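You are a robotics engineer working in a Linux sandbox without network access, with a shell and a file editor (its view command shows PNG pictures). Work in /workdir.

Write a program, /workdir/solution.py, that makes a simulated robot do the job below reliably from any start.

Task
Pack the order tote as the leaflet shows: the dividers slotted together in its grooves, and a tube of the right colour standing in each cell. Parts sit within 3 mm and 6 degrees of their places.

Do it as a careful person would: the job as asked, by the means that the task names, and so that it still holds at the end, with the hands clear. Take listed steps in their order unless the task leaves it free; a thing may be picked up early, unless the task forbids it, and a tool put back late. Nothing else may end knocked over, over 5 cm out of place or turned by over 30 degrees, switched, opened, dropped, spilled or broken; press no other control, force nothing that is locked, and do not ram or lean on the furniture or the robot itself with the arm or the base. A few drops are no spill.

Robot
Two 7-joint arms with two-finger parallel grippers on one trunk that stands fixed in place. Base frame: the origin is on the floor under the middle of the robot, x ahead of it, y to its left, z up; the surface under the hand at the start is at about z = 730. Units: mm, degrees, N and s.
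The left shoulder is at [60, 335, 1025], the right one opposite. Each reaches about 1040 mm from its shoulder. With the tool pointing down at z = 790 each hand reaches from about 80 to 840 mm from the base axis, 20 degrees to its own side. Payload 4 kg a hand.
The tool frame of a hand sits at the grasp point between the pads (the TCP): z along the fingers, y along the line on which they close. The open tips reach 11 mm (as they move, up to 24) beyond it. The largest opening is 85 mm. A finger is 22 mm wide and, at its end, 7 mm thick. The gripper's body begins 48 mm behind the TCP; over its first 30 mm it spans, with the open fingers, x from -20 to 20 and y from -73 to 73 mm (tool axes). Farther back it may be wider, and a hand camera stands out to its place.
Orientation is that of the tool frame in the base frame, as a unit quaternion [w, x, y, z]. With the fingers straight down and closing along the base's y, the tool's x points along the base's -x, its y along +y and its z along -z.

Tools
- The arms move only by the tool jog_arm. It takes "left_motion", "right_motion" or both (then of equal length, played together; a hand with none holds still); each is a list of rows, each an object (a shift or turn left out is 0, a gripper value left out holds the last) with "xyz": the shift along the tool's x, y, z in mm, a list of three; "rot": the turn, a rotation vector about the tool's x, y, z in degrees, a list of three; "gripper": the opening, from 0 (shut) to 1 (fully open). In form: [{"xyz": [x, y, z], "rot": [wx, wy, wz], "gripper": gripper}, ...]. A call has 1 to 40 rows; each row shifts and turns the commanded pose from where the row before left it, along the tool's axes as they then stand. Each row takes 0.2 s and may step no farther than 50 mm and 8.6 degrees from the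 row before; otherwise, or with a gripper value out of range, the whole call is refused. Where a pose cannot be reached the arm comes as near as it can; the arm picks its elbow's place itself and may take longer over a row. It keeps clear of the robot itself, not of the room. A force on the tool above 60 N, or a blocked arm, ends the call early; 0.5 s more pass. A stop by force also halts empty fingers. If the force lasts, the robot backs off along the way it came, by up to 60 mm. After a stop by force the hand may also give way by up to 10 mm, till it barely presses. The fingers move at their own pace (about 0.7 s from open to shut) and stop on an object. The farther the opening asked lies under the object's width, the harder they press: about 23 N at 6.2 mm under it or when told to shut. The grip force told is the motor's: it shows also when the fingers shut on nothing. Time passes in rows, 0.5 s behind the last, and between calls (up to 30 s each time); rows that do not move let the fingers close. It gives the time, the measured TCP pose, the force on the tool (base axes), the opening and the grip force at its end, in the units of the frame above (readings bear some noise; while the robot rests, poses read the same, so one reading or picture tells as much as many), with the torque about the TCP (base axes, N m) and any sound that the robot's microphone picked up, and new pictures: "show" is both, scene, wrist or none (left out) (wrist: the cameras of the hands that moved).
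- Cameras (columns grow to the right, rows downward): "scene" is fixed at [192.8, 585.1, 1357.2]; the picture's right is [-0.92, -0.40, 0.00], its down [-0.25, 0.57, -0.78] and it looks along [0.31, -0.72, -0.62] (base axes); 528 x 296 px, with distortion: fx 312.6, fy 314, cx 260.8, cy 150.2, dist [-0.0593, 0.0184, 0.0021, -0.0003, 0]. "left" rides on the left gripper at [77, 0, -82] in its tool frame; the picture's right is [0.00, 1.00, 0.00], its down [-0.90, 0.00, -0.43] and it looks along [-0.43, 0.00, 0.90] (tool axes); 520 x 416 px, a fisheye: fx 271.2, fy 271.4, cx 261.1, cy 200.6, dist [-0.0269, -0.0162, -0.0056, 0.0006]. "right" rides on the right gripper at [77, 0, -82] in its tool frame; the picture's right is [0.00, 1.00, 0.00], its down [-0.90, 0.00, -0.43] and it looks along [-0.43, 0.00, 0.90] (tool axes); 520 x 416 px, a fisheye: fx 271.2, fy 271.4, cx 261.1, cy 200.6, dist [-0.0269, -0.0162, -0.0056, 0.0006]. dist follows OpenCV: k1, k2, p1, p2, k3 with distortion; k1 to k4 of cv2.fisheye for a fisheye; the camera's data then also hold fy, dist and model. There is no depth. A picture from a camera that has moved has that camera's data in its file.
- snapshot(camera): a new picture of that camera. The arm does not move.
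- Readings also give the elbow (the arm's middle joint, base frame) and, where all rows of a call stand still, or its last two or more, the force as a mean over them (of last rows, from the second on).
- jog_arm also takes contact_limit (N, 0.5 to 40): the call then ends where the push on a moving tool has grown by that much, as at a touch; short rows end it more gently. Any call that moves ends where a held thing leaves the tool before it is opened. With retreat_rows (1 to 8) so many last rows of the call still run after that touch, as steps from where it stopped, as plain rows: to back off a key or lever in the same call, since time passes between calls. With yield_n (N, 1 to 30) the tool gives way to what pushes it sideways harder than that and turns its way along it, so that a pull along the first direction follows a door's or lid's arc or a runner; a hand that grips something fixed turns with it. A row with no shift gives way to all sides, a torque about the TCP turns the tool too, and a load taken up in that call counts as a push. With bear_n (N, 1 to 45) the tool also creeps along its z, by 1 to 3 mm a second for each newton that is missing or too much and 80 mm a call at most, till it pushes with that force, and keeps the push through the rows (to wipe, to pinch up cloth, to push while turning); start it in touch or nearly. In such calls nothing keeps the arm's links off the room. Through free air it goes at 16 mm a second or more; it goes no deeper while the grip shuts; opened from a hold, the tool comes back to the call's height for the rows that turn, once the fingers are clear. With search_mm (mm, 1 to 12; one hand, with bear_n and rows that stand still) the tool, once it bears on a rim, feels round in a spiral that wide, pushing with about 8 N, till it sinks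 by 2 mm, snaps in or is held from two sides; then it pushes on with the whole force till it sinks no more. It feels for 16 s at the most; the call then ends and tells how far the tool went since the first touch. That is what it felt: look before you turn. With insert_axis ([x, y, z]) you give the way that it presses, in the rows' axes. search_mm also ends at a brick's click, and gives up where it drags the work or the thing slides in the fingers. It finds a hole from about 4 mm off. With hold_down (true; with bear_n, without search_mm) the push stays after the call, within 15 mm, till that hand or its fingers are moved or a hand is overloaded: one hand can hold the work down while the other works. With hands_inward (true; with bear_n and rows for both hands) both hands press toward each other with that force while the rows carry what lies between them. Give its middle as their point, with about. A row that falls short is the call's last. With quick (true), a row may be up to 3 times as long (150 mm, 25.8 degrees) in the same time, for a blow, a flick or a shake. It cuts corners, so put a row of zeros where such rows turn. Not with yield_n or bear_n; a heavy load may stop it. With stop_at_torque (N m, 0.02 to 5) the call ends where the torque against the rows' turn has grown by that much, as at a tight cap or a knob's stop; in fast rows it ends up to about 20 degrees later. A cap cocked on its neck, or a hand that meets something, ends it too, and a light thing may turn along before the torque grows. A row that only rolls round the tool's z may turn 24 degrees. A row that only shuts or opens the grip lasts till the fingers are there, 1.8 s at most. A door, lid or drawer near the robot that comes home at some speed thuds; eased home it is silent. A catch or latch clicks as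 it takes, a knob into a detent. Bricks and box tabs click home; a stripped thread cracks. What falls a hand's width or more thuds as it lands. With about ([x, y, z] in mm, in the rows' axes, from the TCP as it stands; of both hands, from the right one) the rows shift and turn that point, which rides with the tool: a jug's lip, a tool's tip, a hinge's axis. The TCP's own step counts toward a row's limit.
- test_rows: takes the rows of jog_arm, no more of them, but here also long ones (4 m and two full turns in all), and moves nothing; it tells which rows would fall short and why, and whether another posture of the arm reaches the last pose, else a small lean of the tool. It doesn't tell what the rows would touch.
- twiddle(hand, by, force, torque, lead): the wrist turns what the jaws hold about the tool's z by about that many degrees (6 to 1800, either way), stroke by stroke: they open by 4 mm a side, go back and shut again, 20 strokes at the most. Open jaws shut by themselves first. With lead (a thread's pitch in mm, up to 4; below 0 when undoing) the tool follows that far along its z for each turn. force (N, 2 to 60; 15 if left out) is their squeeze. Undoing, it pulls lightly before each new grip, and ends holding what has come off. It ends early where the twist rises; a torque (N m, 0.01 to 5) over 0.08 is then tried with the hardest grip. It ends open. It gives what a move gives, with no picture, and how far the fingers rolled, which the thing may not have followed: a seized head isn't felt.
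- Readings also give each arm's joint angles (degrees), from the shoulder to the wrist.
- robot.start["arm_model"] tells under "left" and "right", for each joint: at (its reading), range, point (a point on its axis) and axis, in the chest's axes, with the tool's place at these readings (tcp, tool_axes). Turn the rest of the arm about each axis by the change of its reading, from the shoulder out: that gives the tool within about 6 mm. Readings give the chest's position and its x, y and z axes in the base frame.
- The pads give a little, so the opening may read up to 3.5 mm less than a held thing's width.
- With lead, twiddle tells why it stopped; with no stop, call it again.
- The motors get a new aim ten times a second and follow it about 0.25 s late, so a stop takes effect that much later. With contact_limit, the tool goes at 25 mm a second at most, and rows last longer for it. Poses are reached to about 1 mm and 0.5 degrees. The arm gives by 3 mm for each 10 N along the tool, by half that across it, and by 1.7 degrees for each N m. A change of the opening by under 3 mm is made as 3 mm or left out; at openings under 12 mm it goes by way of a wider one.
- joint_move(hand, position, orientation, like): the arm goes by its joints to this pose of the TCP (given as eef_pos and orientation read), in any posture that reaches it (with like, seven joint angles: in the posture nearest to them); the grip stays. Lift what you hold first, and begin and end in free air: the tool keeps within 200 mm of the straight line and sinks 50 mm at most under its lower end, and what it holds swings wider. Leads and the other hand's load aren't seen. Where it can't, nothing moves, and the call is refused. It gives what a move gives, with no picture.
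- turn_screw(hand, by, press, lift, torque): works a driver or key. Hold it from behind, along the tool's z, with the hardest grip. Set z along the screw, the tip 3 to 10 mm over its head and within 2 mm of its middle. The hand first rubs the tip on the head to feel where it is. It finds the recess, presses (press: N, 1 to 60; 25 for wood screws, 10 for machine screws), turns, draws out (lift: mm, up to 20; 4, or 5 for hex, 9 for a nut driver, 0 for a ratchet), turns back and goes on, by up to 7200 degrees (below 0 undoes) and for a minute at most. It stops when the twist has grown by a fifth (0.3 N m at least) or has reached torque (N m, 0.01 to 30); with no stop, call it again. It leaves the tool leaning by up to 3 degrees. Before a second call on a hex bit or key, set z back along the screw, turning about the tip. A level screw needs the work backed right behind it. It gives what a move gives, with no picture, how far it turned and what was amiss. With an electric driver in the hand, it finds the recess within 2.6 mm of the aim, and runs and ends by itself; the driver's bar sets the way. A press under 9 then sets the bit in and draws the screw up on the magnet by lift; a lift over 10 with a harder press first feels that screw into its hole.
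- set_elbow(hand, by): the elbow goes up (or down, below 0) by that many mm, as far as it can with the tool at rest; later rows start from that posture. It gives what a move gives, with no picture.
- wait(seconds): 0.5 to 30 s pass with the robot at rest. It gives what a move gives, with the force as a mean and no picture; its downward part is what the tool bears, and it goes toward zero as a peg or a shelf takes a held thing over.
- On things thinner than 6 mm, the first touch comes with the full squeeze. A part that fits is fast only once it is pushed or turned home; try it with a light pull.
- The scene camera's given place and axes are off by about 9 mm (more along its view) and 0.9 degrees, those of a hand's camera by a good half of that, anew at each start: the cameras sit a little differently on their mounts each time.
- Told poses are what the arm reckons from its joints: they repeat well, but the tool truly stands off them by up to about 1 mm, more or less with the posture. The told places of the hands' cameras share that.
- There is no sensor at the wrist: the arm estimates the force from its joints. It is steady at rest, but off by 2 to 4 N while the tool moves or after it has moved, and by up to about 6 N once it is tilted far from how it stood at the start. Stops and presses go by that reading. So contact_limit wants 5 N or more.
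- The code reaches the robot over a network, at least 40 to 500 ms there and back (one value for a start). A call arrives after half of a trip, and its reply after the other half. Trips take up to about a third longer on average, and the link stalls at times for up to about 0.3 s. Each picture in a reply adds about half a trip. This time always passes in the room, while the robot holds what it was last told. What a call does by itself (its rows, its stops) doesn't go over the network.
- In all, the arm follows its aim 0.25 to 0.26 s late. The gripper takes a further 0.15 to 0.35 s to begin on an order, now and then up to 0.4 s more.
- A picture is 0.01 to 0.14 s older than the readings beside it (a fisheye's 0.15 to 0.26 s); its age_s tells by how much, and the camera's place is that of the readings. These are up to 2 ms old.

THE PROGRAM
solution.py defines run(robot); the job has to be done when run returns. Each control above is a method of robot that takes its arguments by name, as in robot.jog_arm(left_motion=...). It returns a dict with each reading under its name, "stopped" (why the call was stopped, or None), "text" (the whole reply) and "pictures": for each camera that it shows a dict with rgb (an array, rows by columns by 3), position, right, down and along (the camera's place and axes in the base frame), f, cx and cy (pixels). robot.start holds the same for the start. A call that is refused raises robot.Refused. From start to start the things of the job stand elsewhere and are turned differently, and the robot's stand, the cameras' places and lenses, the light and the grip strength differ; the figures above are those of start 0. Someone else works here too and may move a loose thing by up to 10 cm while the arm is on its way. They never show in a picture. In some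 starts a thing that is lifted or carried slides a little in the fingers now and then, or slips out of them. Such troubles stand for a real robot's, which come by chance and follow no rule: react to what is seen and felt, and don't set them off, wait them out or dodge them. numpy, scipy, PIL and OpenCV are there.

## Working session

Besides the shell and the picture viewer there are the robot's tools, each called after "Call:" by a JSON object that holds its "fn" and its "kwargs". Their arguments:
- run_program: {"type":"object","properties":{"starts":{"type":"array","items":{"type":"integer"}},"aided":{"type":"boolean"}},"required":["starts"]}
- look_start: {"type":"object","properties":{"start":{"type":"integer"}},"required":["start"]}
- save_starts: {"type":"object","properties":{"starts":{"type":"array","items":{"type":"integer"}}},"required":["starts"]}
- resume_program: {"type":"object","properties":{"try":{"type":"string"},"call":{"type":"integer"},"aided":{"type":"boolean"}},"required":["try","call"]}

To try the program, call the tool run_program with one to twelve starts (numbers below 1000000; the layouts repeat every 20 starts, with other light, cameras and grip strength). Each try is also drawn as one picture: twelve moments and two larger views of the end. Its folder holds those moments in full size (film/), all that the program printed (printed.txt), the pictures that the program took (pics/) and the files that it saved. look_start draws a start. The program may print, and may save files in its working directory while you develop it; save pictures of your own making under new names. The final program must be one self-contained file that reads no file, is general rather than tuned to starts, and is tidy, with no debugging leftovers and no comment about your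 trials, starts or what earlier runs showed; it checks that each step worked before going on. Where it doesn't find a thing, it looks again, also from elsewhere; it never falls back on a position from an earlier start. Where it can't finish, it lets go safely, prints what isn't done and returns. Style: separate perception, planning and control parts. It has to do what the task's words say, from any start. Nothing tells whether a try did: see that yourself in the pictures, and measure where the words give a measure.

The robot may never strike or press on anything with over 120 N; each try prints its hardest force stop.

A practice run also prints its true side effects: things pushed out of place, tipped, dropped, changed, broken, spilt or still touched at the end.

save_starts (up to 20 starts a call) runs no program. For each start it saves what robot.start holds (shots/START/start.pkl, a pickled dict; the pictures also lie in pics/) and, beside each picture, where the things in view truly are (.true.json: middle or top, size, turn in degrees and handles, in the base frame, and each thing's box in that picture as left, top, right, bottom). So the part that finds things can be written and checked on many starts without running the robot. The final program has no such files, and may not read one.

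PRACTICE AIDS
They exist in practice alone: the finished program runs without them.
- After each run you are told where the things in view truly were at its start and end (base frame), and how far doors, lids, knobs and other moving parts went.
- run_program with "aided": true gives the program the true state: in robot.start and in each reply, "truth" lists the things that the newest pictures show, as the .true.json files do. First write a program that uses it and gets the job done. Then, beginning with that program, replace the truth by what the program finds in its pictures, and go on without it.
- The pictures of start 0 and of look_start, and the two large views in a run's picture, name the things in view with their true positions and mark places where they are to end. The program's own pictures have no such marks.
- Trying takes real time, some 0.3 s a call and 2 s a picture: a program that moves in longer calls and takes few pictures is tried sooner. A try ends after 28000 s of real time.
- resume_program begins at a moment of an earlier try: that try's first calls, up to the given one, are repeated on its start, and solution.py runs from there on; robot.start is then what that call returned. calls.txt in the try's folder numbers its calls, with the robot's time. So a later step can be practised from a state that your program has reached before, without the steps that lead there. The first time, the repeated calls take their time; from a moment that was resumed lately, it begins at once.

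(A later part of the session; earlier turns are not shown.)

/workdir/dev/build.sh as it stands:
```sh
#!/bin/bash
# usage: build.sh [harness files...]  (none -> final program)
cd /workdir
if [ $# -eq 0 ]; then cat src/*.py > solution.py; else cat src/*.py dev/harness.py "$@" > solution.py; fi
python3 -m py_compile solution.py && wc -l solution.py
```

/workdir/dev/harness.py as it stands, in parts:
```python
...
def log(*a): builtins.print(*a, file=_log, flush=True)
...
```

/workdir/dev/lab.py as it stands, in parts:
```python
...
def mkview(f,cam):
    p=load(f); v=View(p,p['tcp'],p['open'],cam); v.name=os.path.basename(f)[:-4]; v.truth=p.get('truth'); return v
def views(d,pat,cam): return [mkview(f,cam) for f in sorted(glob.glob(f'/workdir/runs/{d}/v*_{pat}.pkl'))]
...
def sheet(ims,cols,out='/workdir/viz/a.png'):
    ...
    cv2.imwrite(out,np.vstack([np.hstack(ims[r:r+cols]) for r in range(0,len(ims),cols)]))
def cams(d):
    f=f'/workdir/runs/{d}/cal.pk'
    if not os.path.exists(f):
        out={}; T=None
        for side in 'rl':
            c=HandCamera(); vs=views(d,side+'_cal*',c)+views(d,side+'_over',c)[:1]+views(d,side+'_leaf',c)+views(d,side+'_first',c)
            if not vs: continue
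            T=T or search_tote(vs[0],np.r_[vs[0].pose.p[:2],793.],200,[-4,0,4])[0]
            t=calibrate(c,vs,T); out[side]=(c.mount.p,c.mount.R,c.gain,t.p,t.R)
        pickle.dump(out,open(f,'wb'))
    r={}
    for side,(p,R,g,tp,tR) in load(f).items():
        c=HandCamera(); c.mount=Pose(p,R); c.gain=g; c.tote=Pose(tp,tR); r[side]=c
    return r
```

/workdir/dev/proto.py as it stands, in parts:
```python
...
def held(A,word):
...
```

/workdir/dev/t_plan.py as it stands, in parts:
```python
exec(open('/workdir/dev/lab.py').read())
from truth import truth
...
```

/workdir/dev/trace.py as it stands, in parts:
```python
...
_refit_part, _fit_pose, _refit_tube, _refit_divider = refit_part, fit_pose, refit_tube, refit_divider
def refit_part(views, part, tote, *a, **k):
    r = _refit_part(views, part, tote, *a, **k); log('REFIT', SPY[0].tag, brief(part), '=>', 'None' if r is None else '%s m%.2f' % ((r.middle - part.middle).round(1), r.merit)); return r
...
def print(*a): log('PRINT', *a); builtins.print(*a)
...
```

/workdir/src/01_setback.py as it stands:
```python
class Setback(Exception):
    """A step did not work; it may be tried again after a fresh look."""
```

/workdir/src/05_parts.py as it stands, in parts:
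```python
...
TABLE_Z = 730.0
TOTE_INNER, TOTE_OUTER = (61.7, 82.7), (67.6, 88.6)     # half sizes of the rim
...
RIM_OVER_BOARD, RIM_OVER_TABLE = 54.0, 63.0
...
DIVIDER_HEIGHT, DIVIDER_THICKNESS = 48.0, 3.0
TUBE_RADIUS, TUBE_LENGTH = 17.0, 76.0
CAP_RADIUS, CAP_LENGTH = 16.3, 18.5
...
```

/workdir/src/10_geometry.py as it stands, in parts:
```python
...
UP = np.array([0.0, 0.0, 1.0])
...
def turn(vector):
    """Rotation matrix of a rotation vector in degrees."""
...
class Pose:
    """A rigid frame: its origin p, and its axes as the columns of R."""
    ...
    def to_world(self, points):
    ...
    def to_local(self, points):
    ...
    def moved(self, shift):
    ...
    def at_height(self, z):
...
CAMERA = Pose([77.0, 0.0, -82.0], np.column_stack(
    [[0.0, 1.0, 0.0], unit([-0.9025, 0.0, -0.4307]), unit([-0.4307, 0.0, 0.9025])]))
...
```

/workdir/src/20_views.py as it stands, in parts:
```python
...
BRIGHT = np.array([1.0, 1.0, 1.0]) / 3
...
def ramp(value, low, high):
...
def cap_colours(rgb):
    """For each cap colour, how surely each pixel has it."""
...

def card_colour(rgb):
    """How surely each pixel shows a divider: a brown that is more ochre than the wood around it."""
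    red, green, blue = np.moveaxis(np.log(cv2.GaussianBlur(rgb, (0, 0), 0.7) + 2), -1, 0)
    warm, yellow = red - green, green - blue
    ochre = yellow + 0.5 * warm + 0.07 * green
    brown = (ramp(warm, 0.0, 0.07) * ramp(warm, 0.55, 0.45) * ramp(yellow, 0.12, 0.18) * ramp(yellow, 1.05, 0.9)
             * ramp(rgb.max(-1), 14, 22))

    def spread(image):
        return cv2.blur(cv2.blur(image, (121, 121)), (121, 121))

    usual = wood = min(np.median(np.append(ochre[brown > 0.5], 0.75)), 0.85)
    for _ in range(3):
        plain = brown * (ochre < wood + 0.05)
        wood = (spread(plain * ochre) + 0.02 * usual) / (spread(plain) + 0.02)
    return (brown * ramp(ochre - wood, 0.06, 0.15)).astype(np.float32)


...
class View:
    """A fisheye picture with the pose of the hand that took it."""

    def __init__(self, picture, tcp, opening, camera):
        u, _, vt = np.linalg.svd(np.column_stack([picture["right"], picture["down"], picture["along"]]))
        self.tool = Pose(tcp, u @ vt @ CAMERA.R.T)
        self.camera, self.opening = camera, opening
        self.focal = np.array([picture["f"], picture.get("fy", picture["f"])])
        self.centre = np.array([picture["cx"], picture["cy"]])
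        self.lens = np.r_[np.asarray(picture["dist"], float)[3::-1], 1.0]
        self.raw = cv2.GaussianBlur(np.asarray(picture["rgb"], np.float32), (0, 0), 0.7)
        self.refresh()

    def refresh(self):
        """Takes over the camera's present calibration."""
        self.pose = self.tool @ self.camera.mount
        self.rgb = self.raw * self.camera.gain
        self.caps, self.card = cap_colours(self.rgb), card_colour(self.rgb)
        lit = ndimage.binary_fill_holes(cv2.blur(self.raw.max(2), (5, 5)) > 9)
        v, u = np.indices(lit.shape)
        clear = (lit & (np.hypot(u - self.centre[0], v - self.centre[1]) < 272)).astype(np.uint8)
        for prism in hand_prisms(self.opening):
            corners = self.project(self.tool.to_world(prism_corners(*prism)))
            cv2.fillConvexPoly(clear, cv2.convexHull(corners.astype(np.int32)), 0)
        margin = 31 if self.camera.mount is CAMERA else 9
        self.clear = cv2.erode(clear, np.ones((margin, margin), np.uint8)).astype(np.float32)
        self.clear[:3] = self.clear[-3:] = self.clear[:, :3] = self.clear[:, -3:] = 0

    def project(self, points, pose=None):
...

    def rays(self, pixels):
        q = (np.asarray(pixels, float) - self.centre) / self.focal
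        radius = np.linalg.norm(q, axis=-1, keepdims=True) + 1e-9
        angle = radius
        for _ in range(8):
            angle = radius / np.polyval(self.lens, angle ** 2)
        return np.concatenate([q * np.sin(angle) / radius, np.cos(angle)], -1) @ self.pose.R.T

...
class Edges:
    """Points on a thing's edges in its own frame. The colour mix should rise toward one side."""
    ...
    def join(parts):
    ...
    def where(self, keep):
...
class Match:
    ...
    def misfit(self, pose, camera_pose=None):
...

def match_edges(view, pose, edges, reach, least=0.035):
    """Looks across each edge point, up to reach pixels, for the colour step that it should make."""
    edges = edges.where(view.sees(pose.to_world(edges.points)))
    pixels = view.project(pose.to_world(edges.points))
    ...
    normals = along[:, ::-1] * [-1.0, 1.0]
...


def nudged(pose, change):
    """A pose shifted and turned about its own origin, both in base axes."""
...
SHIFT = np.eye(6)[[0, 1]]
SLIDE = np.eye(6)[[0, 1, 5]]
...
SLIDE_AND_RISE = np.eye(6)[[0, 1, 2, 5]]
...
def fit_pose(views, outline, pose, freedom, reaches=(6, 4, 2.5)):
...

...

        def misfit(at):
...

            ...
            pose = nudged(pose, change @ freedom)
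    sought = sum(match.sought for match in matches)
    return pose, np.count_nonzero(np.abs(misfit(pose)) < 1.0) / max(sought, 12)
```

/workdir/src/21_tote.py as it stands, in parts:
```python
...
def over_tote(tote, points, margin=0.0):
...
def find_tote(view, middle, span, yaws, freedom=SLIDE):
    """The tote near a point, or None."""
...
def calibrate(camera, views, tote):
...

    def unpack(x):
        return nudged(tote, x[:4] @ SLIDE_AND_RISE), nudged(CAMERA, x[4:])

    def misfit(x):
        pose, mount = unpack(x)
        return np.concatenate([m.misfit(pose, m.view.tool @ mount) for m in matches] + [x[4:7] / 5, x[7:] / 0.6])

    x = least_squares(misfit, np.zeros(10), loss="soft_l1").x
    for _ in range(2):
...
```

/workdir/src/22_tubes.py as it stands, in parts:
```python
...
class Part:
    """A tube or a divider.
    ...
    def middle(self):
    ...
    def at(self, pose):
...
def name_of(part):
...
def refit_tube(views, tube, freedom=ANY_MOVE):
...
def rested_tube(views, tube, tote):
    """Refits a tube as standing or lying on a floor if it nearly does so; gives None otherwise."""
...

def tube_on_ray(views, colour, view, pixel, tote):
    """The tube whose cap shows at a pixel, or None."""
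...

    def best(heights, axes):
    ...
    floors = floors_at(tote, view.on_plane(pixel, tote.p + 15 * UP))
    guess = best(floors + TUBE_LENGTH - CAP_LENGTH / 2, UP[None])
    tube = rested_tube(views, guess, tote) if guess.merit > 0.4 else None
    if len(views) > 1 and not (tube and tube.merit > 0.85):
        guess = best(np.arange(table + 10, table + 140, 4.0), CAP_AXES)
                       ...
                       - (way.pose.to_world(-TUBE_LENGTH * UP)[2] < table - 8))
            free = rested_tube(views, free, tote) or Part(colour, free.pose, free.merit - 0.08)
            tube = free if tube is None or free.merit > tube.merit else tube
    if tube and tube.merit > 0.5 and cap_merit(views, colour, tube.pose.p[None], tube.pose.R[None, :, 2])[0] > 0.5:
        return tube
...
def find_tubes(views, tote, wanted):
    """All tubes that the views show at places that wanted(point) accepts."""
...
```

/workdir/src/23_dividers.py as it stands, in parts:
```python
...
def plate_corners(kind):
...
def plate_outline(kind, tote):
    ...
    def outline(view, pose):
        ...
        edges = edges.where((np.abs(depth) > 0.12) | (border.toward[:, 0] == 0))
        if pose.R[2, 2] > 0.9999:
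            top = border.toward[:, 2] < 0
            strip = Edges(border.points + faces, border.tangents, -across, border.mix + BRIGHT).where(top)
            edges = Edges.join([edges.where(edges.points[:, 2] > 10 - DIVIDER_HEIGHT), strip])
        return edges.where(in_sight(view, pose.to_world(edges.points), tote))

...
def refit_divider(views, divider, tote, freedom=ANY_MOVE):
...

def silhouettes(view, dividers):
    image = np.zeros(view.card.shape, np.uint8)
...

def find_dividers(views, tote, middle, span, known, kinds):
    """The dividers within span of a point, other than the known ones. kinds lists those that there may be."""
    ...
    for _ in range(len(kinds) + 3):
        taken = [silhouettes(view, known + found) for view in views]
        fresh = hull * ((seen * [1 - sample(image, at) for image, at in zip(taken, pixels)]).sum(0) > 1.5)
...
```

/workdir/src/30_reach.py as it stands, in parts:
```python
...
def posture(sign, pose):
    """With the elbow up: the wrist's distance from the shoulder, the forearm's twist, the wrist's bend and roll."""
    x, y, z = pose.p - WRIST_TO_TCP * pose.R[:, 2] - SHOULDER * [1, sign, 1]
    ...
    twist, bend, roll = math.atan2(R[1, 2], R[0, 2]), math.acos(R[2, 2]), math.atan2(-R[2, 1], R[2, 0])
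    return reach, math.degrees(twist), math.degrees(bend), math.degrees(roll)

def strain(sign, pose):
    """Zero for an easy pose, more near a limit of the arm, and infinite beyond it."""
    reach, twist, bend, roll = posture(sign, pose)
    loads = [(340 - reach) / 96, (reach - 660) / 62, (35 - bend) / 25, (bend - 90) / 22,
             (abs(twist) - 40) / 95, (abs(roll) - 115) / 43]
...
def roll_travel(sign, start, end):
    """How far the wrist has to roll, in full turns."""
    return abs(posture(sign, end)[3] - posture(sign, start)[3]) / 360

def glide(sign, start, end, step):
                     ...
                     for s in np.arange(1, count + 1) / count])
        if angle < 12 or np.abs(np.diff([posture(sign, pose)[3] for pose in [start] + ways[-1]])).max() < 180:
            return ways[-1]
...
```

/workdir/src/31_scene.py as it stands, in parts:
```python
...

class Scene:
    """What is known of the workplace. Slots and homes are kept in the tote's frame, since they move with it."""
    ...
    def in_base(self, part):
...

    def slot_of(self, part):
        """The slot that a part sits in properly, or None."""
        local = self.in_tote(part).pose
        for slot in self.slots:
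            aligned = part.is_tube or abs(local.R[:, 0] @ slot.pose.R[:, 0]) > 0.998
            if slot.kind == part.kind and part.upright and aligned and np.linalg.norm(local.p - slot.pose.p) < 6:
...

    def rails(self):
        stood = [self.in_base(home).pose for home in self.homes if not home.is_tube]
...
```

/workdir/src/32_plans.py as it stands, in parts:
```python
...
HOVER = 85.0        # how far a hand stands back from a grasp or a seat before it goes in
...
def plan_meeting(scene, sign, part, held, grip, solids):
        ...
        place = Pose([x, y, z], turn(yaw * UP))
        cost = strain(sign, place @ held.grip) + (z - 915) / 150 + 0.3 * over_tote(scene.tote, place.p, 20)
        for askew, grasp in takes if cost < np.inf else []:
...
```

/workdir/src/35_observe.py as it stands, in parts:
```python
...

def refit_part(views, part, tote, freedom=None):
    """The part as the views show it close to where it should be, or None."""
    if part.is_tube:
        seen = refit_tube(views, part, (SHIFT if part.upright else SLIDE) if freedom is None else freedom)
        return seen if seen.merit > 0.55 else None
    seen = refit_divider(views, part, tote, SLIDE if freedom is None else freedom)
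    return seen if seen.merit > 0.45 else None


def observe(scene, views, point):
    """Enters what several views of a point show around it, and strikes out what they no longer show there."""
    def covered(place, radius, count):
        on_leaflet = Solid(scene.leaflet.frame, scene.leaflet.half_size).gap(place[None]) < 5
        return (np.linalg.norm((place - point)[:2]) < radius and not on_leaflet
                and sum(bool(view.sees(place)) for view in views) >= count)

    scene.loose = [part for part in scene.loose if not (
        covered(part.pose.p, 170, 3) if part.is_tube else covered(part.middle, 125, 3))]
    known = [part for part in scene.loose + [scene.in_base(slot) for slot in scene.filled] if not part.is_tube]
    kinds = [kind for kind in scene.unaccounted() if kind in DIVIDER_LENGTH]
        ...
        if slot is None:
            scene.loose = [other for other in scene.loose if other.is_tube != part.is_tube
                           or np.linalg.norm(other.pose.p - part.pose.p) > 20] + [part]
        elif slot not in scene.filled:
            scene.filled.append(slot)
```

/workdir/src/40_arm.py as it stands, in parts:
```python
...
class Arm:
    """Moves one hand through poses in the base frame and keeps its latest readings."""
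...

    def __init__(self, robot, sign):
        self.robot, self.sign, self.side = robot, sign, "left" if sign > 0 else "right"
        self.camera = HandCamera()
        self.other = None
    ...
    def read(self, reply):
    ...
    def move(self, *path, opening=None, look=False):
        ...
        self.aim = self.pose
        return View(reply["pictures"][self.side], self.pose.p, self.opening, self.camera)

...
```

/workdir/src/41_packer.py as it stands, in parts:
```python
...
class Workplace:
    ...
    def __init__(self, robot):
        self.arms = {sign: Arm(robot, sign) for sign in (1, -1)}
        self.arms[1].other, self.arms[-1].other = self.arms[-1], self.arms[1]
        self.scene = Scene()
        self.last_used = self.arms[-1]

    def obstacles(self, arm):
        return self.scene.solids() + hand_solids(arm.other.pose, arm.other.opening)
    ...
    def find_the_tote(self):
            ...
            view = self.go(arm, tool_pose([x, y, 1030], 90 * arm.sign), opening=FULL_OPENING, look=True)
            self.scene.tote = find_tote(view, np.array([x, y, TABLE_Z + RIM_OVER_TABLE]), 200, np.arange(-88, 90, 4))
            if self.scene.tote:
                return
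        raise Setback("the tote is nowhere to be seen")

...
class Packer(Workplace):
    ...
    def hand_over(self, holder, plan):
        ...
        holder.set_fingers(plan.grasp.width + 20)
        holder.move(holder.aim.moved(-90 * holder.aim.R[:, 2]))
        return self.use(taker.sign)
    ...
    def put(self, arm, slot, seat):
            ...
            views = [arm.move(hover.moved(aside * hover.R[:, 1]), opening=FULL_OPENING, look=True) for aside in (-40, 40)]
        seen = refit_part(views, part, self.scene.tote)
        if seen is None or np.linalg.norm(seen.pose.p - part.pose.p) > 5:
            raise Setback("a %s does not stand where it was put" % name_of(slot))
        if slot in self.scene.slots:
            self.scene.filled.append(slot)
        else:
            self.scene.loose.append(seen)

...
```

```bash
cd /workdir && python3 - <<'E'
import re
def sub(f,a,b,n=1):
    s=open(f).read(); assert s.count(a)>=1,(f,a); open(f,'w').write(s.replace(a,b) if n==0 else s.replace(a,b,n))
# card map inside the tote
sub('src/20_views.py','''def card_colour(rgb):
    """How surely each pixel shows a divider: a brown that is more ochre than the wood around it."""''','''def card_colour(rgb, on_tote):
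    """How surely each pixel shows a divider: a brown that is more ochre than the wood, or any brown on the tote."""''')
sub('src/20_views.py','''        plain = brown * (ochre < wood + 0.05)''','''        plain = brown * (ochre < wood + 0.05) * (1 - on_tote)''')
sub('src/20_views.py','''(brown * ramp(ochre - wood, 0.06, 0.15))''','''(brown * np.maximum(ramp(ochre - wood, 0.06, 0.15), on_tote))''')
sub('src/20_views.py','''    def __init__(self, picture, tcp, opening, camera):''','''    def __init__(self, picture, tcp, opening, camera, tote=None):''')
sub('src/20_views.py','''self.camera, self.opening = camera, opening''','''self.camera, self.opening, self.tote = camera, opening, tote''')
sub('src/20_views.py','''        self.caps, self.card = cap_colours(self.rgb), card_colour(self.rgb)
''','''        rims = [self.tote.to_world(np.array([[1, 1, 0], [1, -1, 0], [-1, -1, 0], [-1, 1, 0]]) * [*TOTE_OUTER, 0]
                                   * 0.97)] if self.tote else []
        self.caps, self.card = cap_colours(self.rgb), card_colour(self.rgb, self.silhouette(rims))
''')
sub('src/20_views.py','''    def rays(self, pixels):''','''    def silhouette(self, polygons):
        """An image that is 1 where the view shows one of these flat polygons."""
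        image = np.zeros(self.raw.shape[:2], np.uint8)
        for corners in polygons:
            border = np.vstack(np.linspace(corners, np.roll(corners, -1, 0), 8, endpoint=False, axis=1))
            cv2.fillPoly(image, [self.project(border).round().astype(np.int32)], 1)
        return image

    def rays(self, pixels):''')
s=open('src/23_dividers.py').read()
a=s.index('def silhouettes('); b=s.index('def find_dividers')
s=s[:a]+'''def hidden_by(view, dividers):
    image = view.silhouette(divider.pose.to_world(plate_corners(divider.kind)) for divider in dividers)
    return cv2.dilate(image, np.ones((9, 9), np.uint8)).astype(np.float32)


'''+s[b:]
s=s.replace('silhouettes(view, known + found)','hidden_by(view, known + found)')
s=s.replace('''        if pose.R[2, 2] > 0.9999:
            top = border.toward[:, 2] < 0
            strip = Edges(border.points + faces, border.tangents, -across, border.mix + BRIGHT).where(top)
            edges = Edges.join([edges.where(edges.points[:, 2] > 10 - DIVIDER_HEIGHT), strip])
''','''        if pose.R[2, 2] > 0.998:
            top = border.toward[:, 2] < 0
            strip = Edges(border.points + faces, border.tangents, -across, border.mix + BRIGHT).where(top)
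            lowest = -1 if over_tote(tote, pose.p) else 10 - DIVIDER_HEIGHT     # the grooves hide its ends
            edges = Edges.join([edges.where(edges.points[:, 2] > lowest), strip])
''')
open('src/23_dividers.py','w').write(s)
# calibration at the known height
sub('src/21_tote.py','''        return nudged(tote, x[:4] @ SLIDE_AND_RISE), nudged(CAMERA, x[4:])''','''        return nudged(tote, x[:3] @ SLIDE), nudged(CAMERA, x[3:])''')
sub('src/21_tote.py','''[x[4:7] / 5, x[7:] / 0.6]''','''[x[3:6] / 5, x[6:] / 0.6]''')
sub('src/21_tote.py','''np.zeros(10)''','''np.zeros(9)''')
sub('src/41_packer.py','''            self.scene.tote = find_tote(view, np.array([x, y, TABLE_Z + RIM_OVER_TABLE]), 200, np.arange(-88, 90, 4))
            if self.scene.tote:
                return
''','''            middle = np.array([x, y, TABLE_Z + RIM_OVER_TABLE])
            tote = find_tote(view, middle, 200, np.arange(-88, 90, 4), SLIDE_AND_RISE)
            if tote:
                self.scene.tote = tote.at_height(middle[2])
                return
''')
sub('src/40_arm.py','''    def __init__(self, robot, sign):
        self.robot, self.sign, self.side = robot, sign, "left" if sign > 0 else "right"
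''','''    def __init__(self, robot, sign, scene):
        self.robot, self.sign, self.scene = robot, sign, scene
        self.side = "left" if sign > 0 else "right"
''')
sub('src/40_arm.py','''self.opening, self.camera)''','''self.opening, self.camera, self.scene.tote)''')
sub('src/41_packer.py','''        self.arms = {sign: Arm(robot, sign) for sign in (1, -1)}
        self.arms[1].other, self.arms[-1].other = self.arms[-1], self.arms[1]
        self.scene = Scene()
''','''        self.scene = Scene()
        self.arms = {sign: Arm(robot, sign, self.scene) for sign in (1, -1)}
        self.arms[1].other, self.arms[-1].other = self.arms[-1], self.arms[1]
''')
# tubes must rest on something
sub('src/22_tubes.py','''            free = rested_tube(views, free, tote) or Part(colour, free.pose, free.merit - 0.08)
            tube = free if tube is None or free.merit > tube.merit else tube
''','''            free = rested_tube(views, free, tote) or Part(colour, free.pose, free.merit - 0.12)
            if is_borne(free, tote) and (tube is None or free.merit > tube.merit):
                tube = free
''')
sub('src/22_tubes.py','''def tube_on_ray(''','''def is_borne(tube, tote):
    """Whether there is something for a tube in this pose to rest on."""
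    tilt = np.radians(tube.tilt)
    lowest = tube.middle[2] - TUBE_LENGTH / 2 * abs(np.cos(tilt)) - TUBE_RADIUS * np.sin(tilt)
    return over_tote(tote, tube.middle, 25) or -RIM_OVER_TABLE - 6 < lowest - tote.p[2] < 15 - RIM_OVER_BOARD


def tube_on_ray(''')
sub('dev/lab.py',"v=View(p,p['tcp'],p['open'],cam)","v=View(p,p['tcp'],p['open'],cam,getattr(cam,'tote',None))")
sub('dev/lab.py',"def cams(d):\n    f=f'/workdir/runs/{d}/cal.pk'\n    if not os.path.exists(f):","def cams(d,redo=False):\n    f=f'/workdir/runs/{d}/cal.pk'\n    if redo or not os.path.exists(f):")
E
cat > dev/t_a.py <<'E'
exec(open('/workdir/dev/lab.py').read())
d='010_start0'; C=cams(d,True); T=C['r'].tote
for s in 'lr': print(C[s].mount.p,C[s].tote.p)
vs=views(d,'l_inspect',C['l'])
for k in range(3):
    print([ (p.kind[0],*p.middle.round().astype(int).tolist(),round(p.tilt),float(round(p.merit,2))) for p in find_tubes(vs[4*k:4*k+4],T,lambda p:True)])
vs=views(d,'r_put',C['r'])
part=Part('long',T@Pose([21,0,-2],turn(90*UP)))
fr=np.vstack([SLIDE_AND_RISE,np.r_[0,0,0,part.pose.R[:,1]]])
for sh in ([0,0,0],[2,0,0],[0,0,3],[-42,0,0],[6,0,0],[0,0,8]):
    r=refit_divider(vs,part.at(part.pose.moved(sh)),T,fr); print(sh,r.middle,r.tilt,r.merit)
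ims=[]
for v in vs: ims.append(cv2.resize((np.clip(v.card,0,1)*255).astype(np.uint8),None,fx=1,fy=1)[...,None].repeat(3,2))
vs=views(d,'r_inspect',C['r'])
for k in (1,2,3):
    q=vs[4*k:4*k+4]
    r=refit_divider(q,part,T,fr); print(r.middle,r.tilt,r.merit)
    print([(p.kind,p.middle,p.tilt,p.merit) for p in find_dividers(q,T,T.p,150,[],['long'])])
for v in vs[8:12]: ims.append((np.clip(v.card,0,1)*255).astype(np.uint8)[...,None].repeat(3,2))
sheet(ims,3)
E
rm -f viz/a.png; python3 dev/t_a.py
```

```text
[ 78.76  -2.1  -79.6 ] [439.97 -75.59 793.  ]
[ 75.37  -1.98 -90.67] [440.14 -75.14 793.  ]
[('r', 299, 90, 777, 0, 1.0), ('y', 300, 224, 777, 0, 0.96), ('b', 512, 89, 777, 0, 0.95), ('g', 299, 157, 777, 0, 0.95), ('r', 370, 226, 777, 0, 0.93), ('b', 369, 88, 777, 0, 0.91), ('y', 442, 89, 777, 0, 0.91), ('b', 511, 159, 777, 0, 0.91), ('r', 511, 224, 777, 0, 0.9), ('g', 369, 156, 777, 0, 0.89), ('r', 441, 159, 777, 0, 0.88), ('y', 440, 224, 777, 0, 0.86)]
[('b', 369, 89, 777, 0, 0.95), ('g', 298, 158, 777, 0, 0.95), ('r', 370, 226, 777, 0, 0.95), ('y', 300, 225, 777, 0, 0.93), ('y', 442, 89, 777, 0, 0.92), ('b', 512, 90, 777, 0, 0.91), ('g', 368, 157, 777, 0, 0.9), ('y', 440, 224, 777, 0, 0.89), ('b', 510, 159, 777, 0, 0.87), ('r', 511, 225, 777, 0, 0.86), ('r', 440, 160, 777, 0, 0.83)]
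[('b', 512, 89, 777, 0, 0.92), ('b', 370, 87, 777, 0, 0.82), ('y', 442, 88, 777, 0, 0.81), ('r', 299, 89, 777, 0, 0.8), ('r', 370, 225, 777, 0, 0.75), ('b', 511, 159, 777, 0, 0.73), ('r', 440, 159, 777, 0, 0.73), ('y', 301, 224, 777, 0, 0.72), ('y', 440, 224, 777, 0, 0.72), ('g', 299, 156, 777, 0, 0.72), ('r', 511, 224, 777, 0, 0.69), ('g', 369, 156, 777, 0, 0.67)]
[0, 0, 0] [461.15 -75.09 768.59] 0.13245900211704523 0.8525641025641025
[2, 0, 0] [461.16 -75.09 768.59] 0.13056899569894703 0.8525641025641025
[0, 0, 3] [461.16 -75.07 768.6 ] 0.13856009031753272 0.8525641025641025
[-42, 0, 0] [422.1  -75.28 766.73] 0.3387979381044213 0.07462686567164178
[6, 0, 0] [467.67 -75.47 764.79] 0.7514983503141069 0.38461538461538464
[0, 0, 8] [461.16 -75.02 768.61] 0.13668878050903788 0.8461538461538461
[460.97 -75.12 766.79] 0.10963356188107888 0.8286713286713286
[('long', array([461.02, -72.16, 767.  ]), np.float64(0.0), np.float32(0.76246685))]
[460.98 -75.08 766.82] 0.19907357891094102 0.7916666666666666
[('long', array([460.99, -74.81, 767.  ]), np.float64(0.0), np.float32(0.76729536))]
[460.85 -75.16 766.47] 0.10597661961618662 0.8561151079136691
[('long', array([461.02, -74.86, 767.  ]), np.float64(0.0), np.float32(0.6469588))]
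```

```bash
cd /workdir && cat > dev/ed.py <<'E'
def sub(f,a,b,n=1):
    f='/workdir/src/'+f if '/' not in f else f
    s=open(f).read(); assert s.count(a)>=1,(f,a); open(f,'w').write(s.replace(a,b) if n==0 else s.replace(a,b,n))
def between(f,a,b,new):
    f='/workdir/src/'+f if '/' not in f else f
    s=open(f).read(); i=s.index(a); j=s.index(b,i) if b else len(s); open(f,'w').write(s[:i]+new+s[j:])
E
python3 - <<'E'
exec(open('/workdir/dev/ed.py').read())
sub('20_views.py','''

def match_edges(''','''
    def agreeing(self, pose):
        """How many edge points bear out a pose, allowing for the little that the arm stands off its reading."""
        errors = self.misfit(pose)
        weighted = self.normals.T / (1 + (errors / 1.5) ** 2)
        shift = np.linalg.solve(weighted @ self.normals + np.eye(2), weighted @ errors)
        return np.count_nonzero(np.abs(errors - self.normals @ np.clip(shift, -1.2, 1.2)) < 1.0)


def match_edges(''')
sub('20_views.py','''    sought = sum(match.sought for match in matches)
    return pose, np.count_nonzero(np.abs(misfit(pose)) < 1.0) / max(sought, 12)''','''    return pose, sum(match.agreeing(pose) for match in matches) / max(sum(match.sought for match in matches), 12)''')
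between('31_scene.py','    def slot_of(','    def rails(','''    def slot_of(self, part):
        """The slot that a part sits in properly, or None."""
        return next((slot for slot in self.slots if slot.kind == part.kind and sits_at(part, self.in_base(slot))), None)

''')
between('35_observe.py','def refit_part(','def observe(','''def refit_part(views, part, tote, freedom=None):
    """The part as the views show it close to where it should be, or None."""
    if part.is_tube:
        seen = refit_tube(views, part, (SHIFT if part.upright else SLIDE) if freedom is None else freedom)
        return seen if seen.merit > 0.55 else None
    seen = refit_divider(views, part, tote, SLIDE if freedom is None else freedom)
    return seen if seen.merit > 0.5 else None


def shown_at(views, place, tote):
    """The part as the views show it, if it sits at this place; else None."""
    seen = refit_part(views, place, tote, SHIFT if place.is_tube else np.vstack([SLIDE_AND_RISE, [0, 0, 0, *place.pose.R[:, 1]]]))
    return seen if seen and sits_at(seen, place) else None


''')
sub('35_observe.py','''    known = [part for''','''    for slot in scene.slots:
        place = scene.in_base(slot)
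        if not (slot.is_tube or slot in scene.filled) and covered(place.pose.p, 170, 2) and shown_at(views, place, scene.tote):
            scene.filled.append(slot)
    known = [part for''')
sub('31_scene.py','''class Scene:''','''def sits_at(part, place):
    """Whether a part is where and as it should be."""
    if part.is_tube:
        return part.upright and np.linalg.norm(part.pose.p - place.pose.p) < 5
    corners = plate_corners(part.kind)
    return (np.abs(np.abs(place.pose.to_local(part.pose.to_world(corners))) - np.abs(corners)) < [6, 3, 3.5]).all()


class Scene:''')
sub('41_packer.py','''        seen = refit_part(views, part, self.scene.tote)
        if seen is None or np.linalg.norm(seen.pose.p - part.pose.p) > 5:
            raise Setback("a %s does not stand where it was put" % name_of(slot))
        if slot in self.scene.slots:
            self.scene.filled.append(slot)
        else:
            self.scene.loose.append(seen)''','''        seen = shown_at(views, part, self.scene.tote)
        if seen is None:
            raise Setback("a %s does not stand where it was put" % name_of(slot))
        if slot in self.scene.slots:
            self.scene.filled.append(slot)
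        else:
            self.scene.loose.append(part.at(Pose(seen.pose.p, part.pose.R).at_height(part.pose.p[2])))''')
E
dev/build.sh dev/trace.py
```

```text
1905 solution.py
```

Call:
{"fn": "run_program", "kwargs": {"starts": [0,9]}}

```text
start 0: the program ran to its end; ended at 634 s after 232 calls; force stops 0; side effects: none; picture: runs/011_start0/film.png
truly, at the start (base frame, mm): long divider middle [360.0, -325.0, 763.0], turned -90.0 degrees; long divider middle [495.0, -325.0, 763.0], turned -90.0 degrees; short divider middle [315.0, -325.0, 763.0], turned -90.0 degrees; short divider middle [405.0, -325.0, 763.0], turned -90.0 degrees; short divider middle [450.0, -325.0, 763.0], turned -90.0 degrees; red capped tube middle [510.0, 225.0, 777.0], turned -42.0 degrees; red capped tube middle [370.0, 226.0, 777.0], turned -55.0 degrees; blue capped tube middle [369.0, 88.0, 777.0], turned -34.0 degrees; green capped tube middle [369.0, 156.0, 777.0], turned -77.0 degrees; yellow capped tube middle [442.0, 89.0, 777.0], turned -70.0 degrees; red capped tube middle [440.0, 159.0, 777.0], turned -91.0 degrees; blue capped tube middle [512.0, 90.0, 777.0], turned -108.0 degrees; blue capped tube middle [510.0, 159.0, 777.0], turned -73.0 degrees; yellow capped tube middle [300.0, 224.0, 777.0], turned -118.0 degrees; yellow capped tube middle [440.0, 224.0, 777.0], turned -69.0 degrees; red capped tube middle [299.0, 90.0, 777.0], turned -67.0 degrees
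truly, at the end (base frame, mm): long divider middle [419.0, -76.0, 767.0], turned -90.0 degrees; long divider middle [461.0, -75.0, 767.0], turned -90.0 degrees; short divider middle [441.0, -117.0, 767.0], turned 1.0 degrees; short divider middle [440.0, -75.0, 767.0], turned 1.0 degrees; short divider middle [440.0, -33.0, 767.0], turned 0.0 degrees; red capped tube middle [441.0, -55.0, 781.0], turned -71.0 degrees; red capped tube middle [399.0, -97.0, 781.0], turned -81.0 degrees; blue capped tube middle [442.0, -139.0, 781.0], turned -48.0 degrees; green capped tube middle [483.0, -139.0, 781.0], turned -92.0 degrees; yellow capped tube middle [441.0, -12.0, 781.0], turned -85.0 degrees; red capped tube middle [482.0, -54.0, 781.0], turned -106.0 degrees; blue capped tube middle [484.0, -96.0, 781.0], turned -123.0 degrees; blue capped tube middle [441.0, -97.0, 781.0], turned -102.0 degrees; yellow capped tube middle [399.0, -14.0, 781.0], turned -132.0 degrees; yellow capped tube middle [400.0, -56.0, 781.0], turned -99.0 degrees; red capped tube middle [481.0, -12.0, 781.0], turned -66.0 degrees
The tote is packed.

start 9: the program ran to its end; ended at 742 s after 273 calls; force stops 0; side effects: none; picture: runs/011_start9/film.png
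truly, at the start (base frame, mm): long divider middle [360.0, -275.0, 763.0], turned -90.0 degrees; long divider middle [495.0, -275.0, 763.0], turned -90.0 degrees; short divider middle [315.0, -275.0, 763.0], turned -90.0 degrees; short divider middle [405.0, -275.0, 763.0], turned -90.0 degrees; short divider middle [450.0, -275.0, 763.0], turned -90.0 degrees; red capped tube middle [595.0, 267.0, 747.0], turned -91.0 degrees; red capped tube middle [370.0, 276.0, 777.0], turned -55.0 degrees; blue capped tube middle [369.0, 138.0, 777.0], turned -34.0 degrees; green capped tube middle [369.0, 206.0, 777.0], turned -77.0 degrees; yellow capped tube middle [442.0, 139.0, 777.0], turned -70.0 degrees; red capped tube middle [440.0, 209.0, 777.0], turned -91.0 degrees; blue capped tube middle [512.0, 140.0, 777.0], turned -108.0 degrees; blue capped tube middle [510.0, 209.0, 777.0], turned -73.0 degrees; yellow capped tube middle [300.0, 274.0, 777.0], turned -118.0 degrees; yellow capped tube middle [440.0, 274.0, 777.0], turned -69.0 degrees; red capped tube middle [299.0, 140.0, 777.0], turned -67.0 degrees
truly, at the end (base frame, mm): long divider middle [419.0, -26.0, 767.0], turned -90.0 degrees; long divider middle [461.0, -25.0, 767.0], turned -90.0 degrees; short divider middle [440.0, -68.0, 767.0], turned 0.0 degrees; short divider middle [441.0, -25.0, 767.0], turned 0.0 degrees; short divider middle [441.0, 17.0, 767.0], turned 0.0 degrees; red capped tube middle [399.0, -47.0, 781.0], turned -159.0 degrees; red capped tube middle [440.0, -5.0, 781.0], turned -85.0 degrees; blue capped tube middle [440.0, -88.0, 781.0], turned -49.0 degrees; green capped tube middle [482.0, -89.0, 781.0], turned -92.0 degrees; yellow capped tube middle [441.0, 37.0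, 781.0], turned -85.0 degrees; red capped tube middle [482.0, -3.0, 781.0], turned -106.0 degrees; blue capped tube middle [481.0, -46.0, 781.0], turned -123.0 degrees; blue capped tube middle [439.0, -47.0, 781.0], turned -104.0 degrees; yellow capped tube middle [398.0, 38.0, 781.0], turned -147.0 degrees; yellow capped tube middle [398.0, -4.0, 781.0], turned -99.0 degrees; red capped tube middle [482.0, 37.0, 781.0], turned -67.0 degrees
Setback: a blue tube is not where it was.
Setback: the left hand cannot reach [ 407. -164.  906.].
The tote is packed.
```

```bash
cd /workdir && cat > dev/sb.sh <<'E'
#!/bin/bash
# usage: sb.sh rundir [before] [after]
grep -B${2:-6} -A${3:-1} "^PRINT Setback\|^PRINT Not\|^PRINT While\|Traceback" /workdir/runs/$1/log.txt | cut -c1-${4:-190}
E
chmod +x dev/sb.sh; dev/sb.sh 011_start9 14 3; grep -c . runs/011_start9/log.txt; grep "^END\|^CAL" runs/011_*/log.txt
```

```text
  #147 l t411 [370.3 137.2 903.4] y45  o50.5 F [ 0. -0. -1.] J [  3  23 -38 113  18  50  85]  
  #148 l t412 [370.5 137.1 850.8] y45  o50.5 F [-1. -0.  0.] J [  7  29 -34 117  24  41  80]  
  #149 l t415 [370.1 137.5 818.7] y45  o50.5 F [-0. -1.  2.] J [ 10  32 -30 119  28  36  76]  
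  #150 l t417 [370.2 137.5 819. ] y45  o33.2 F [-0. -1.  2.] J [ 10  32 -30 119  28  36  76]  
  #151 l t421 [441.  -88.9 913. ] y30  o33.2 F [-1. -1. -1.] J [ 30  46 -37  71  27  71  84] PIC seat 
TOTE [440.2 -25.8 793. ] yaw 0.10 support 0.81
  #152 l t423 [440.1 -88.8 912.5] y30  o33.2 F [-1. -0. -1.] J [ 30  46 -37  70  27  72  84]  
  #153 l t428 [439.8 -87.9 823. ] y30  o33.2 F [-1. -1.  0.] J [ 30  52 -34  77  30  60  81]  STOP  row 21 (left hand): the force on the tool changed by as much as was asked; the 
  #154 l t430 [439.8 -87.9 823. ] y30  o40.0 F [-0. -1. -0.] J [ 30  52 -34  77  30  60  81]  
  #155 l t432 [440.3 -87.9 908.2] y30  o40.0 F [ 0.  0. -1.] J [ 30  46 -36  71  27  71  84] PIC put 
REFIT put blue[440.3 -88.8 781. ] m1.00 => [-0.4  0.8  0. ] m0.92
PLAN 1 blue[523.7 211.1 768. ] m0.52 -> blue [  0. -21.  26.] open 51 grip [0. 0. 4.] 
  #156 l t435 [523.1 211.1 894.4] y75  o51.2 F [-2. -2. -1.] J [ -3  34 -27  93  18  57  75] PIC pick 
REFIT pick blue[523.7 211.1 768. ] m0.52 => None
PRINT Setback: a blue tube is not where it was.
INSPECT [523. 211. 894.]
  #157 l t438 [570.  334.4 896.7] y90 [-18.  18.   0.] o85.2 F [ 0. -2. -1.] J [-22  53 -28  62   4  87  89] PIC inspect 
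  #158 l t441 [439.5 323.5 889. ] y120 [-18. -18.   0.] o85.2 F [-0. -1. -2.] J [-48  22 -40 127 -19  23  89] PIC inspect 
--
  #208 r t576 [ 538.5 -117.7 1048. ] y110  o85.2 F [-0. -0.  1.] J [ 39  31  28  66 -14  86 -84] PIC hand_over 
  #209 r t579 [ 462.4 -145.2 1047.5] y110  o85.2 F [ 2. -1.  1.] J [ 44  20  28  84  -9  78 -86] PIC hand_over 
REFIT hand_over red[ 500.6 -131.2  920.9] m0.57 => [-2.3 -0.   0.4] m0.93
  #210 r t580 [ 497.8 -130.8 1047.8] y110  o50.5 F [-0. -1.  1.] J [ 42  25  28  76 -11  81 -85]  
  #211 r t582 [ 497.9 -130.2  994.9] y110  o50.5 F [ 1. -0. -0.] J [ 42  27  27  84 -12  72 -84]  
  #212 r t584 [ 499.  -130.8  963.1] y110  o50.5 F [ 1. -1.  1.] J [ 41  28  26  87 -13  67 -83]  
  #213 r t586 [ 498.6 -130.9  963.4] y110  o33.5 F [ 0. -1.  1.] J [ 41  28  26  87 -13  67 -83]  
  #214 l t588 [ 492.3 -133.8  905.4] y-160 [ 31. -85.   0.] o54.0 F [ 0. -2. -0.] J [  99   80   48   73   46   65 -130]  
  #215 l t590 [ 422.7 -159.4  905.9] y-160 [ 31. -85.   0.] o54.0 F [ 1. -1.  1.] J [ 100   77   36   69   52   78 -133]  
  #216 l t591 [ 422.9 -158.9  905.4] y-160 [ 31. -85.   0.] o54.0 F [ 1. -1.  1.] J [ 100   77   36   69   52   78 -133]  
  #217 l t592 [ 422.9 -158.9  905.5] y-160 [ 31. -85.   0.] o54.0 F [ 1. -1.  1.] J [ 100   77   36   69   52   78 -133]  
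  #218 l t594 [ 422.9 -158.9  905.5] y-160 [ 31. -85.   0.] o54.0 F [ 1. -1.  1.] J [ 100   77   36   69   52   78 -133]  
  #219 l t595 [ 422.9 -158.9  905.4] y-160 [ 31. -85.   0.] o54.0 F [ 1. -1.  1.] J [ 100   77   36   69   52   78 -133]  
  #220 l t596 [ 422.9 -158.9  905.4] y-160 [ 31. -85.   0.] o54.0 F [ 1. -1.  1.] J [ 100   77   36   69   52   78 -133]  
PRINT Setback: the left hand cannot reach [ 407. -164.  906.].
  #221 l t604 [ 398.5  380.  1029.6] y90  o54.0 F [-0. -1. -2.] J [ 14   6  26 104  -3  71 102]  
  #222 r t610 [ 483.4   80.5 1149. ] y-105  o33.5 F [ 1. -2. -0.] J [ 44  47   1  15  -1 117  31]  
  #223 r t612 [ 483.7   80.6 1079.4] y-105  o33.5 F [0. 0. 0.] J [44 41  0 41  0 98 31] PIC seat 
370
runs/011_start0/log.txt:CAL 1 [ 79.1  -1.9 -79.2] [1. 1. 1.] [440.  -75.5 793. ] -0.01
runs/011_start0/log.txt:CAL -1 [ 75.6  -1.5 -90.6] [1. 1. 1.] [440.1 -75.1 793. ] -0.01
runs/011_start0/log.txt:END t 633.5 cpu 23
runs/011_start9/log.txt:CAL 1 [ 70.9   1.8 -75.7] [1. 1. 1.] [440.2 -25.3 793. ] -0.06
runs/011_start9/log.txt:CAL -1 [ 71.7   1.2 -73.7] [1. 1. 1.] [440.7 -24.9 793. ] 0.02
runs/011_start9/log.txt:END t 742.1 cpu 28
```

View /workdir/runs/011_start9/film.png

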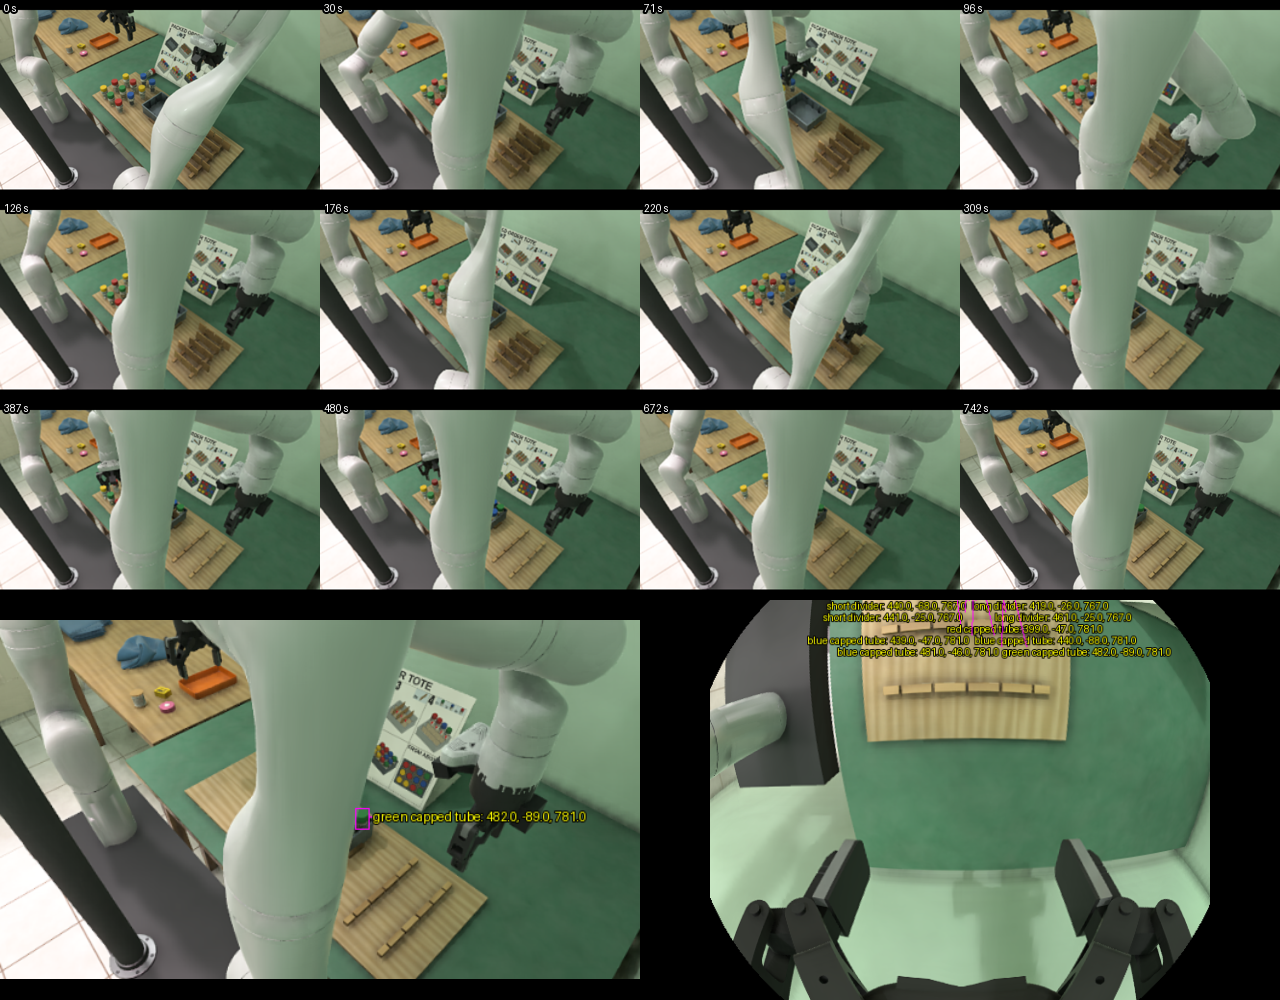

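```bash
cd /workdir && ls runs/011_start9 | grep -v "^v[0-9]" | tr '\n' ' '; du -sh runs/011_start9; python3 - <<'E'
exec(open('/workdir/dev/ed.py').read())
sub('30_reach.py','''    """With the elbow up: the wrist's distance from the shoulder, the forearm's twist, the wrist's bend and roll."""''','''    """With the elbow up: the wrist's distance and inward swing from the shoulder, and its twist, bend and roll."""''')
sub('30_reach.py','''    return reach, math.degrees(twist), math.degrees(bend), math.degrees(roll)''','''    return (reach, *map(math.degrees, (-sign * math.atan2(y, x), twist, bend, roll)))''')
sub('30_reach.py','''    reach, twist, bend, roll = posture(sign, pose)
    loads = [(340 - reach) / 96, (reach - 660) / 62, (35 - bend) / 25, (bend - 90) / 22,''','''    reach, swing, twist, bend, roll = posture(sign, pose)
    loads = [(340 - reach) / 96, (reach - 660) / 62, (swing - 54) / 22, (35 - bend) / 25, (bend - 90) / 22,''')
sub('30_reach.py','''[3] - posture(sign, start)[3])''','''[-1] - posture(sign, start)[-1])''')
sub('30_reach.py','''posture(sign, pose)[3] for''','''posture(sign, pose)[-1] for''')
sub('32_plans.py','''        cost = strain(sign, place @ held.grip) + (z - 915) / 150 + 0.3 * over_tote(scene.tote, place.p, 20)''','''        cost = sum(strain(sign, place @ held.grip @ Pose(-back * UP)) for back in (0, HOVER))
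        cost += (z - 915) / 150 + 0.3 * over_tote(scene.tote, place.p, 20)''')
sub('41_packer.py','holder.aim.moved(-90 * holder.aim.R[:, 2])','holder.aim @ Pose(-HOVER * UP)')
sub('22_tubes.py','''    guess = best(floors + TUBE_LENGTH - CAP_LENGTH / 2, UP[None])
    tube = rested_tube(views, guess, tote) if guess.merit > 0.4 else None
''','''    guesses = [best(np.array([floor + TUBE_LENGTH - CAP_LENGTH / 2]), UP[None]) for floor in floors]
    standing = [rested_tube(views, guess, tote) for guess in guesses if guess.merit > 0.4]
    tube = max(filter(None, standing), key=lambda tube: tube.merit + 0.005 * tube.pose.p[2], default=None)
''')
sub('35_observe.py','''            scene.loose = [other for other in scene.loose if other.is_tube != part.is_tube
                           or np.linalg.norm(other.pose.p - part.pose.p) > 20] + [part]
''','''            same = [other for other in scene.loose
                    if other.is_tube == part.is_tube and np.linalg.norm(other.pose.p - part.pose.p) < 25]
            if all(part.merit > other.merit for other in same):
                scene.loose = [other for other in scene.loose if other not in same] + [part]
''')
E
sed -i 's/posture(\([^)]*\))\[3\]/posture(\1)[-1]/' dev/t_plan.py; python3 dev/t_plan.py 9 18 19 2>&1 | tail -12 | cut -c1-200; dev/build.sh dev/trace.py
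```

```text
cal.pk calls.txt film film.png log.txt pics printed.txt solution.py 111M	runs/011_start9
9 0s l:R-90>-90 l:R-90>-90 s:R-90>0 s:R90>180 s:R90>180 g:L45>30 b:L75>60 r:L75>60 r:L60>60 b:L45>30 b:L75>45 r:L75>45 y:L60>45 g:NONE r:L180>-45 HO[ 420. -130.  960.] y:L75>45 y:L75>45
18 0s l:R-90>-90 l:R-90>-90 s:R90>180 s:R90>180 s:R90>180 g:R-30>-60 b:L75>60 r:L75>60 r:L60>60 b:L45>30 b:L75>45 r:L75>45 y:L60>45 g:NONE r:L75>45 y:L75>45 y:L60>45
19 0s l:R-90>-90 l:R-90>-90 s:R-90>0 s:R90>180 s:R90>180 g:L45>30 b:L75>60 r:L75>60 r:L90>60 b:L45>30 b:L75>45 r:L45>45 y:L60>45 g:NONE r:L90>45 y:L75>45 y:R-15>-45
1909 solution.py
```

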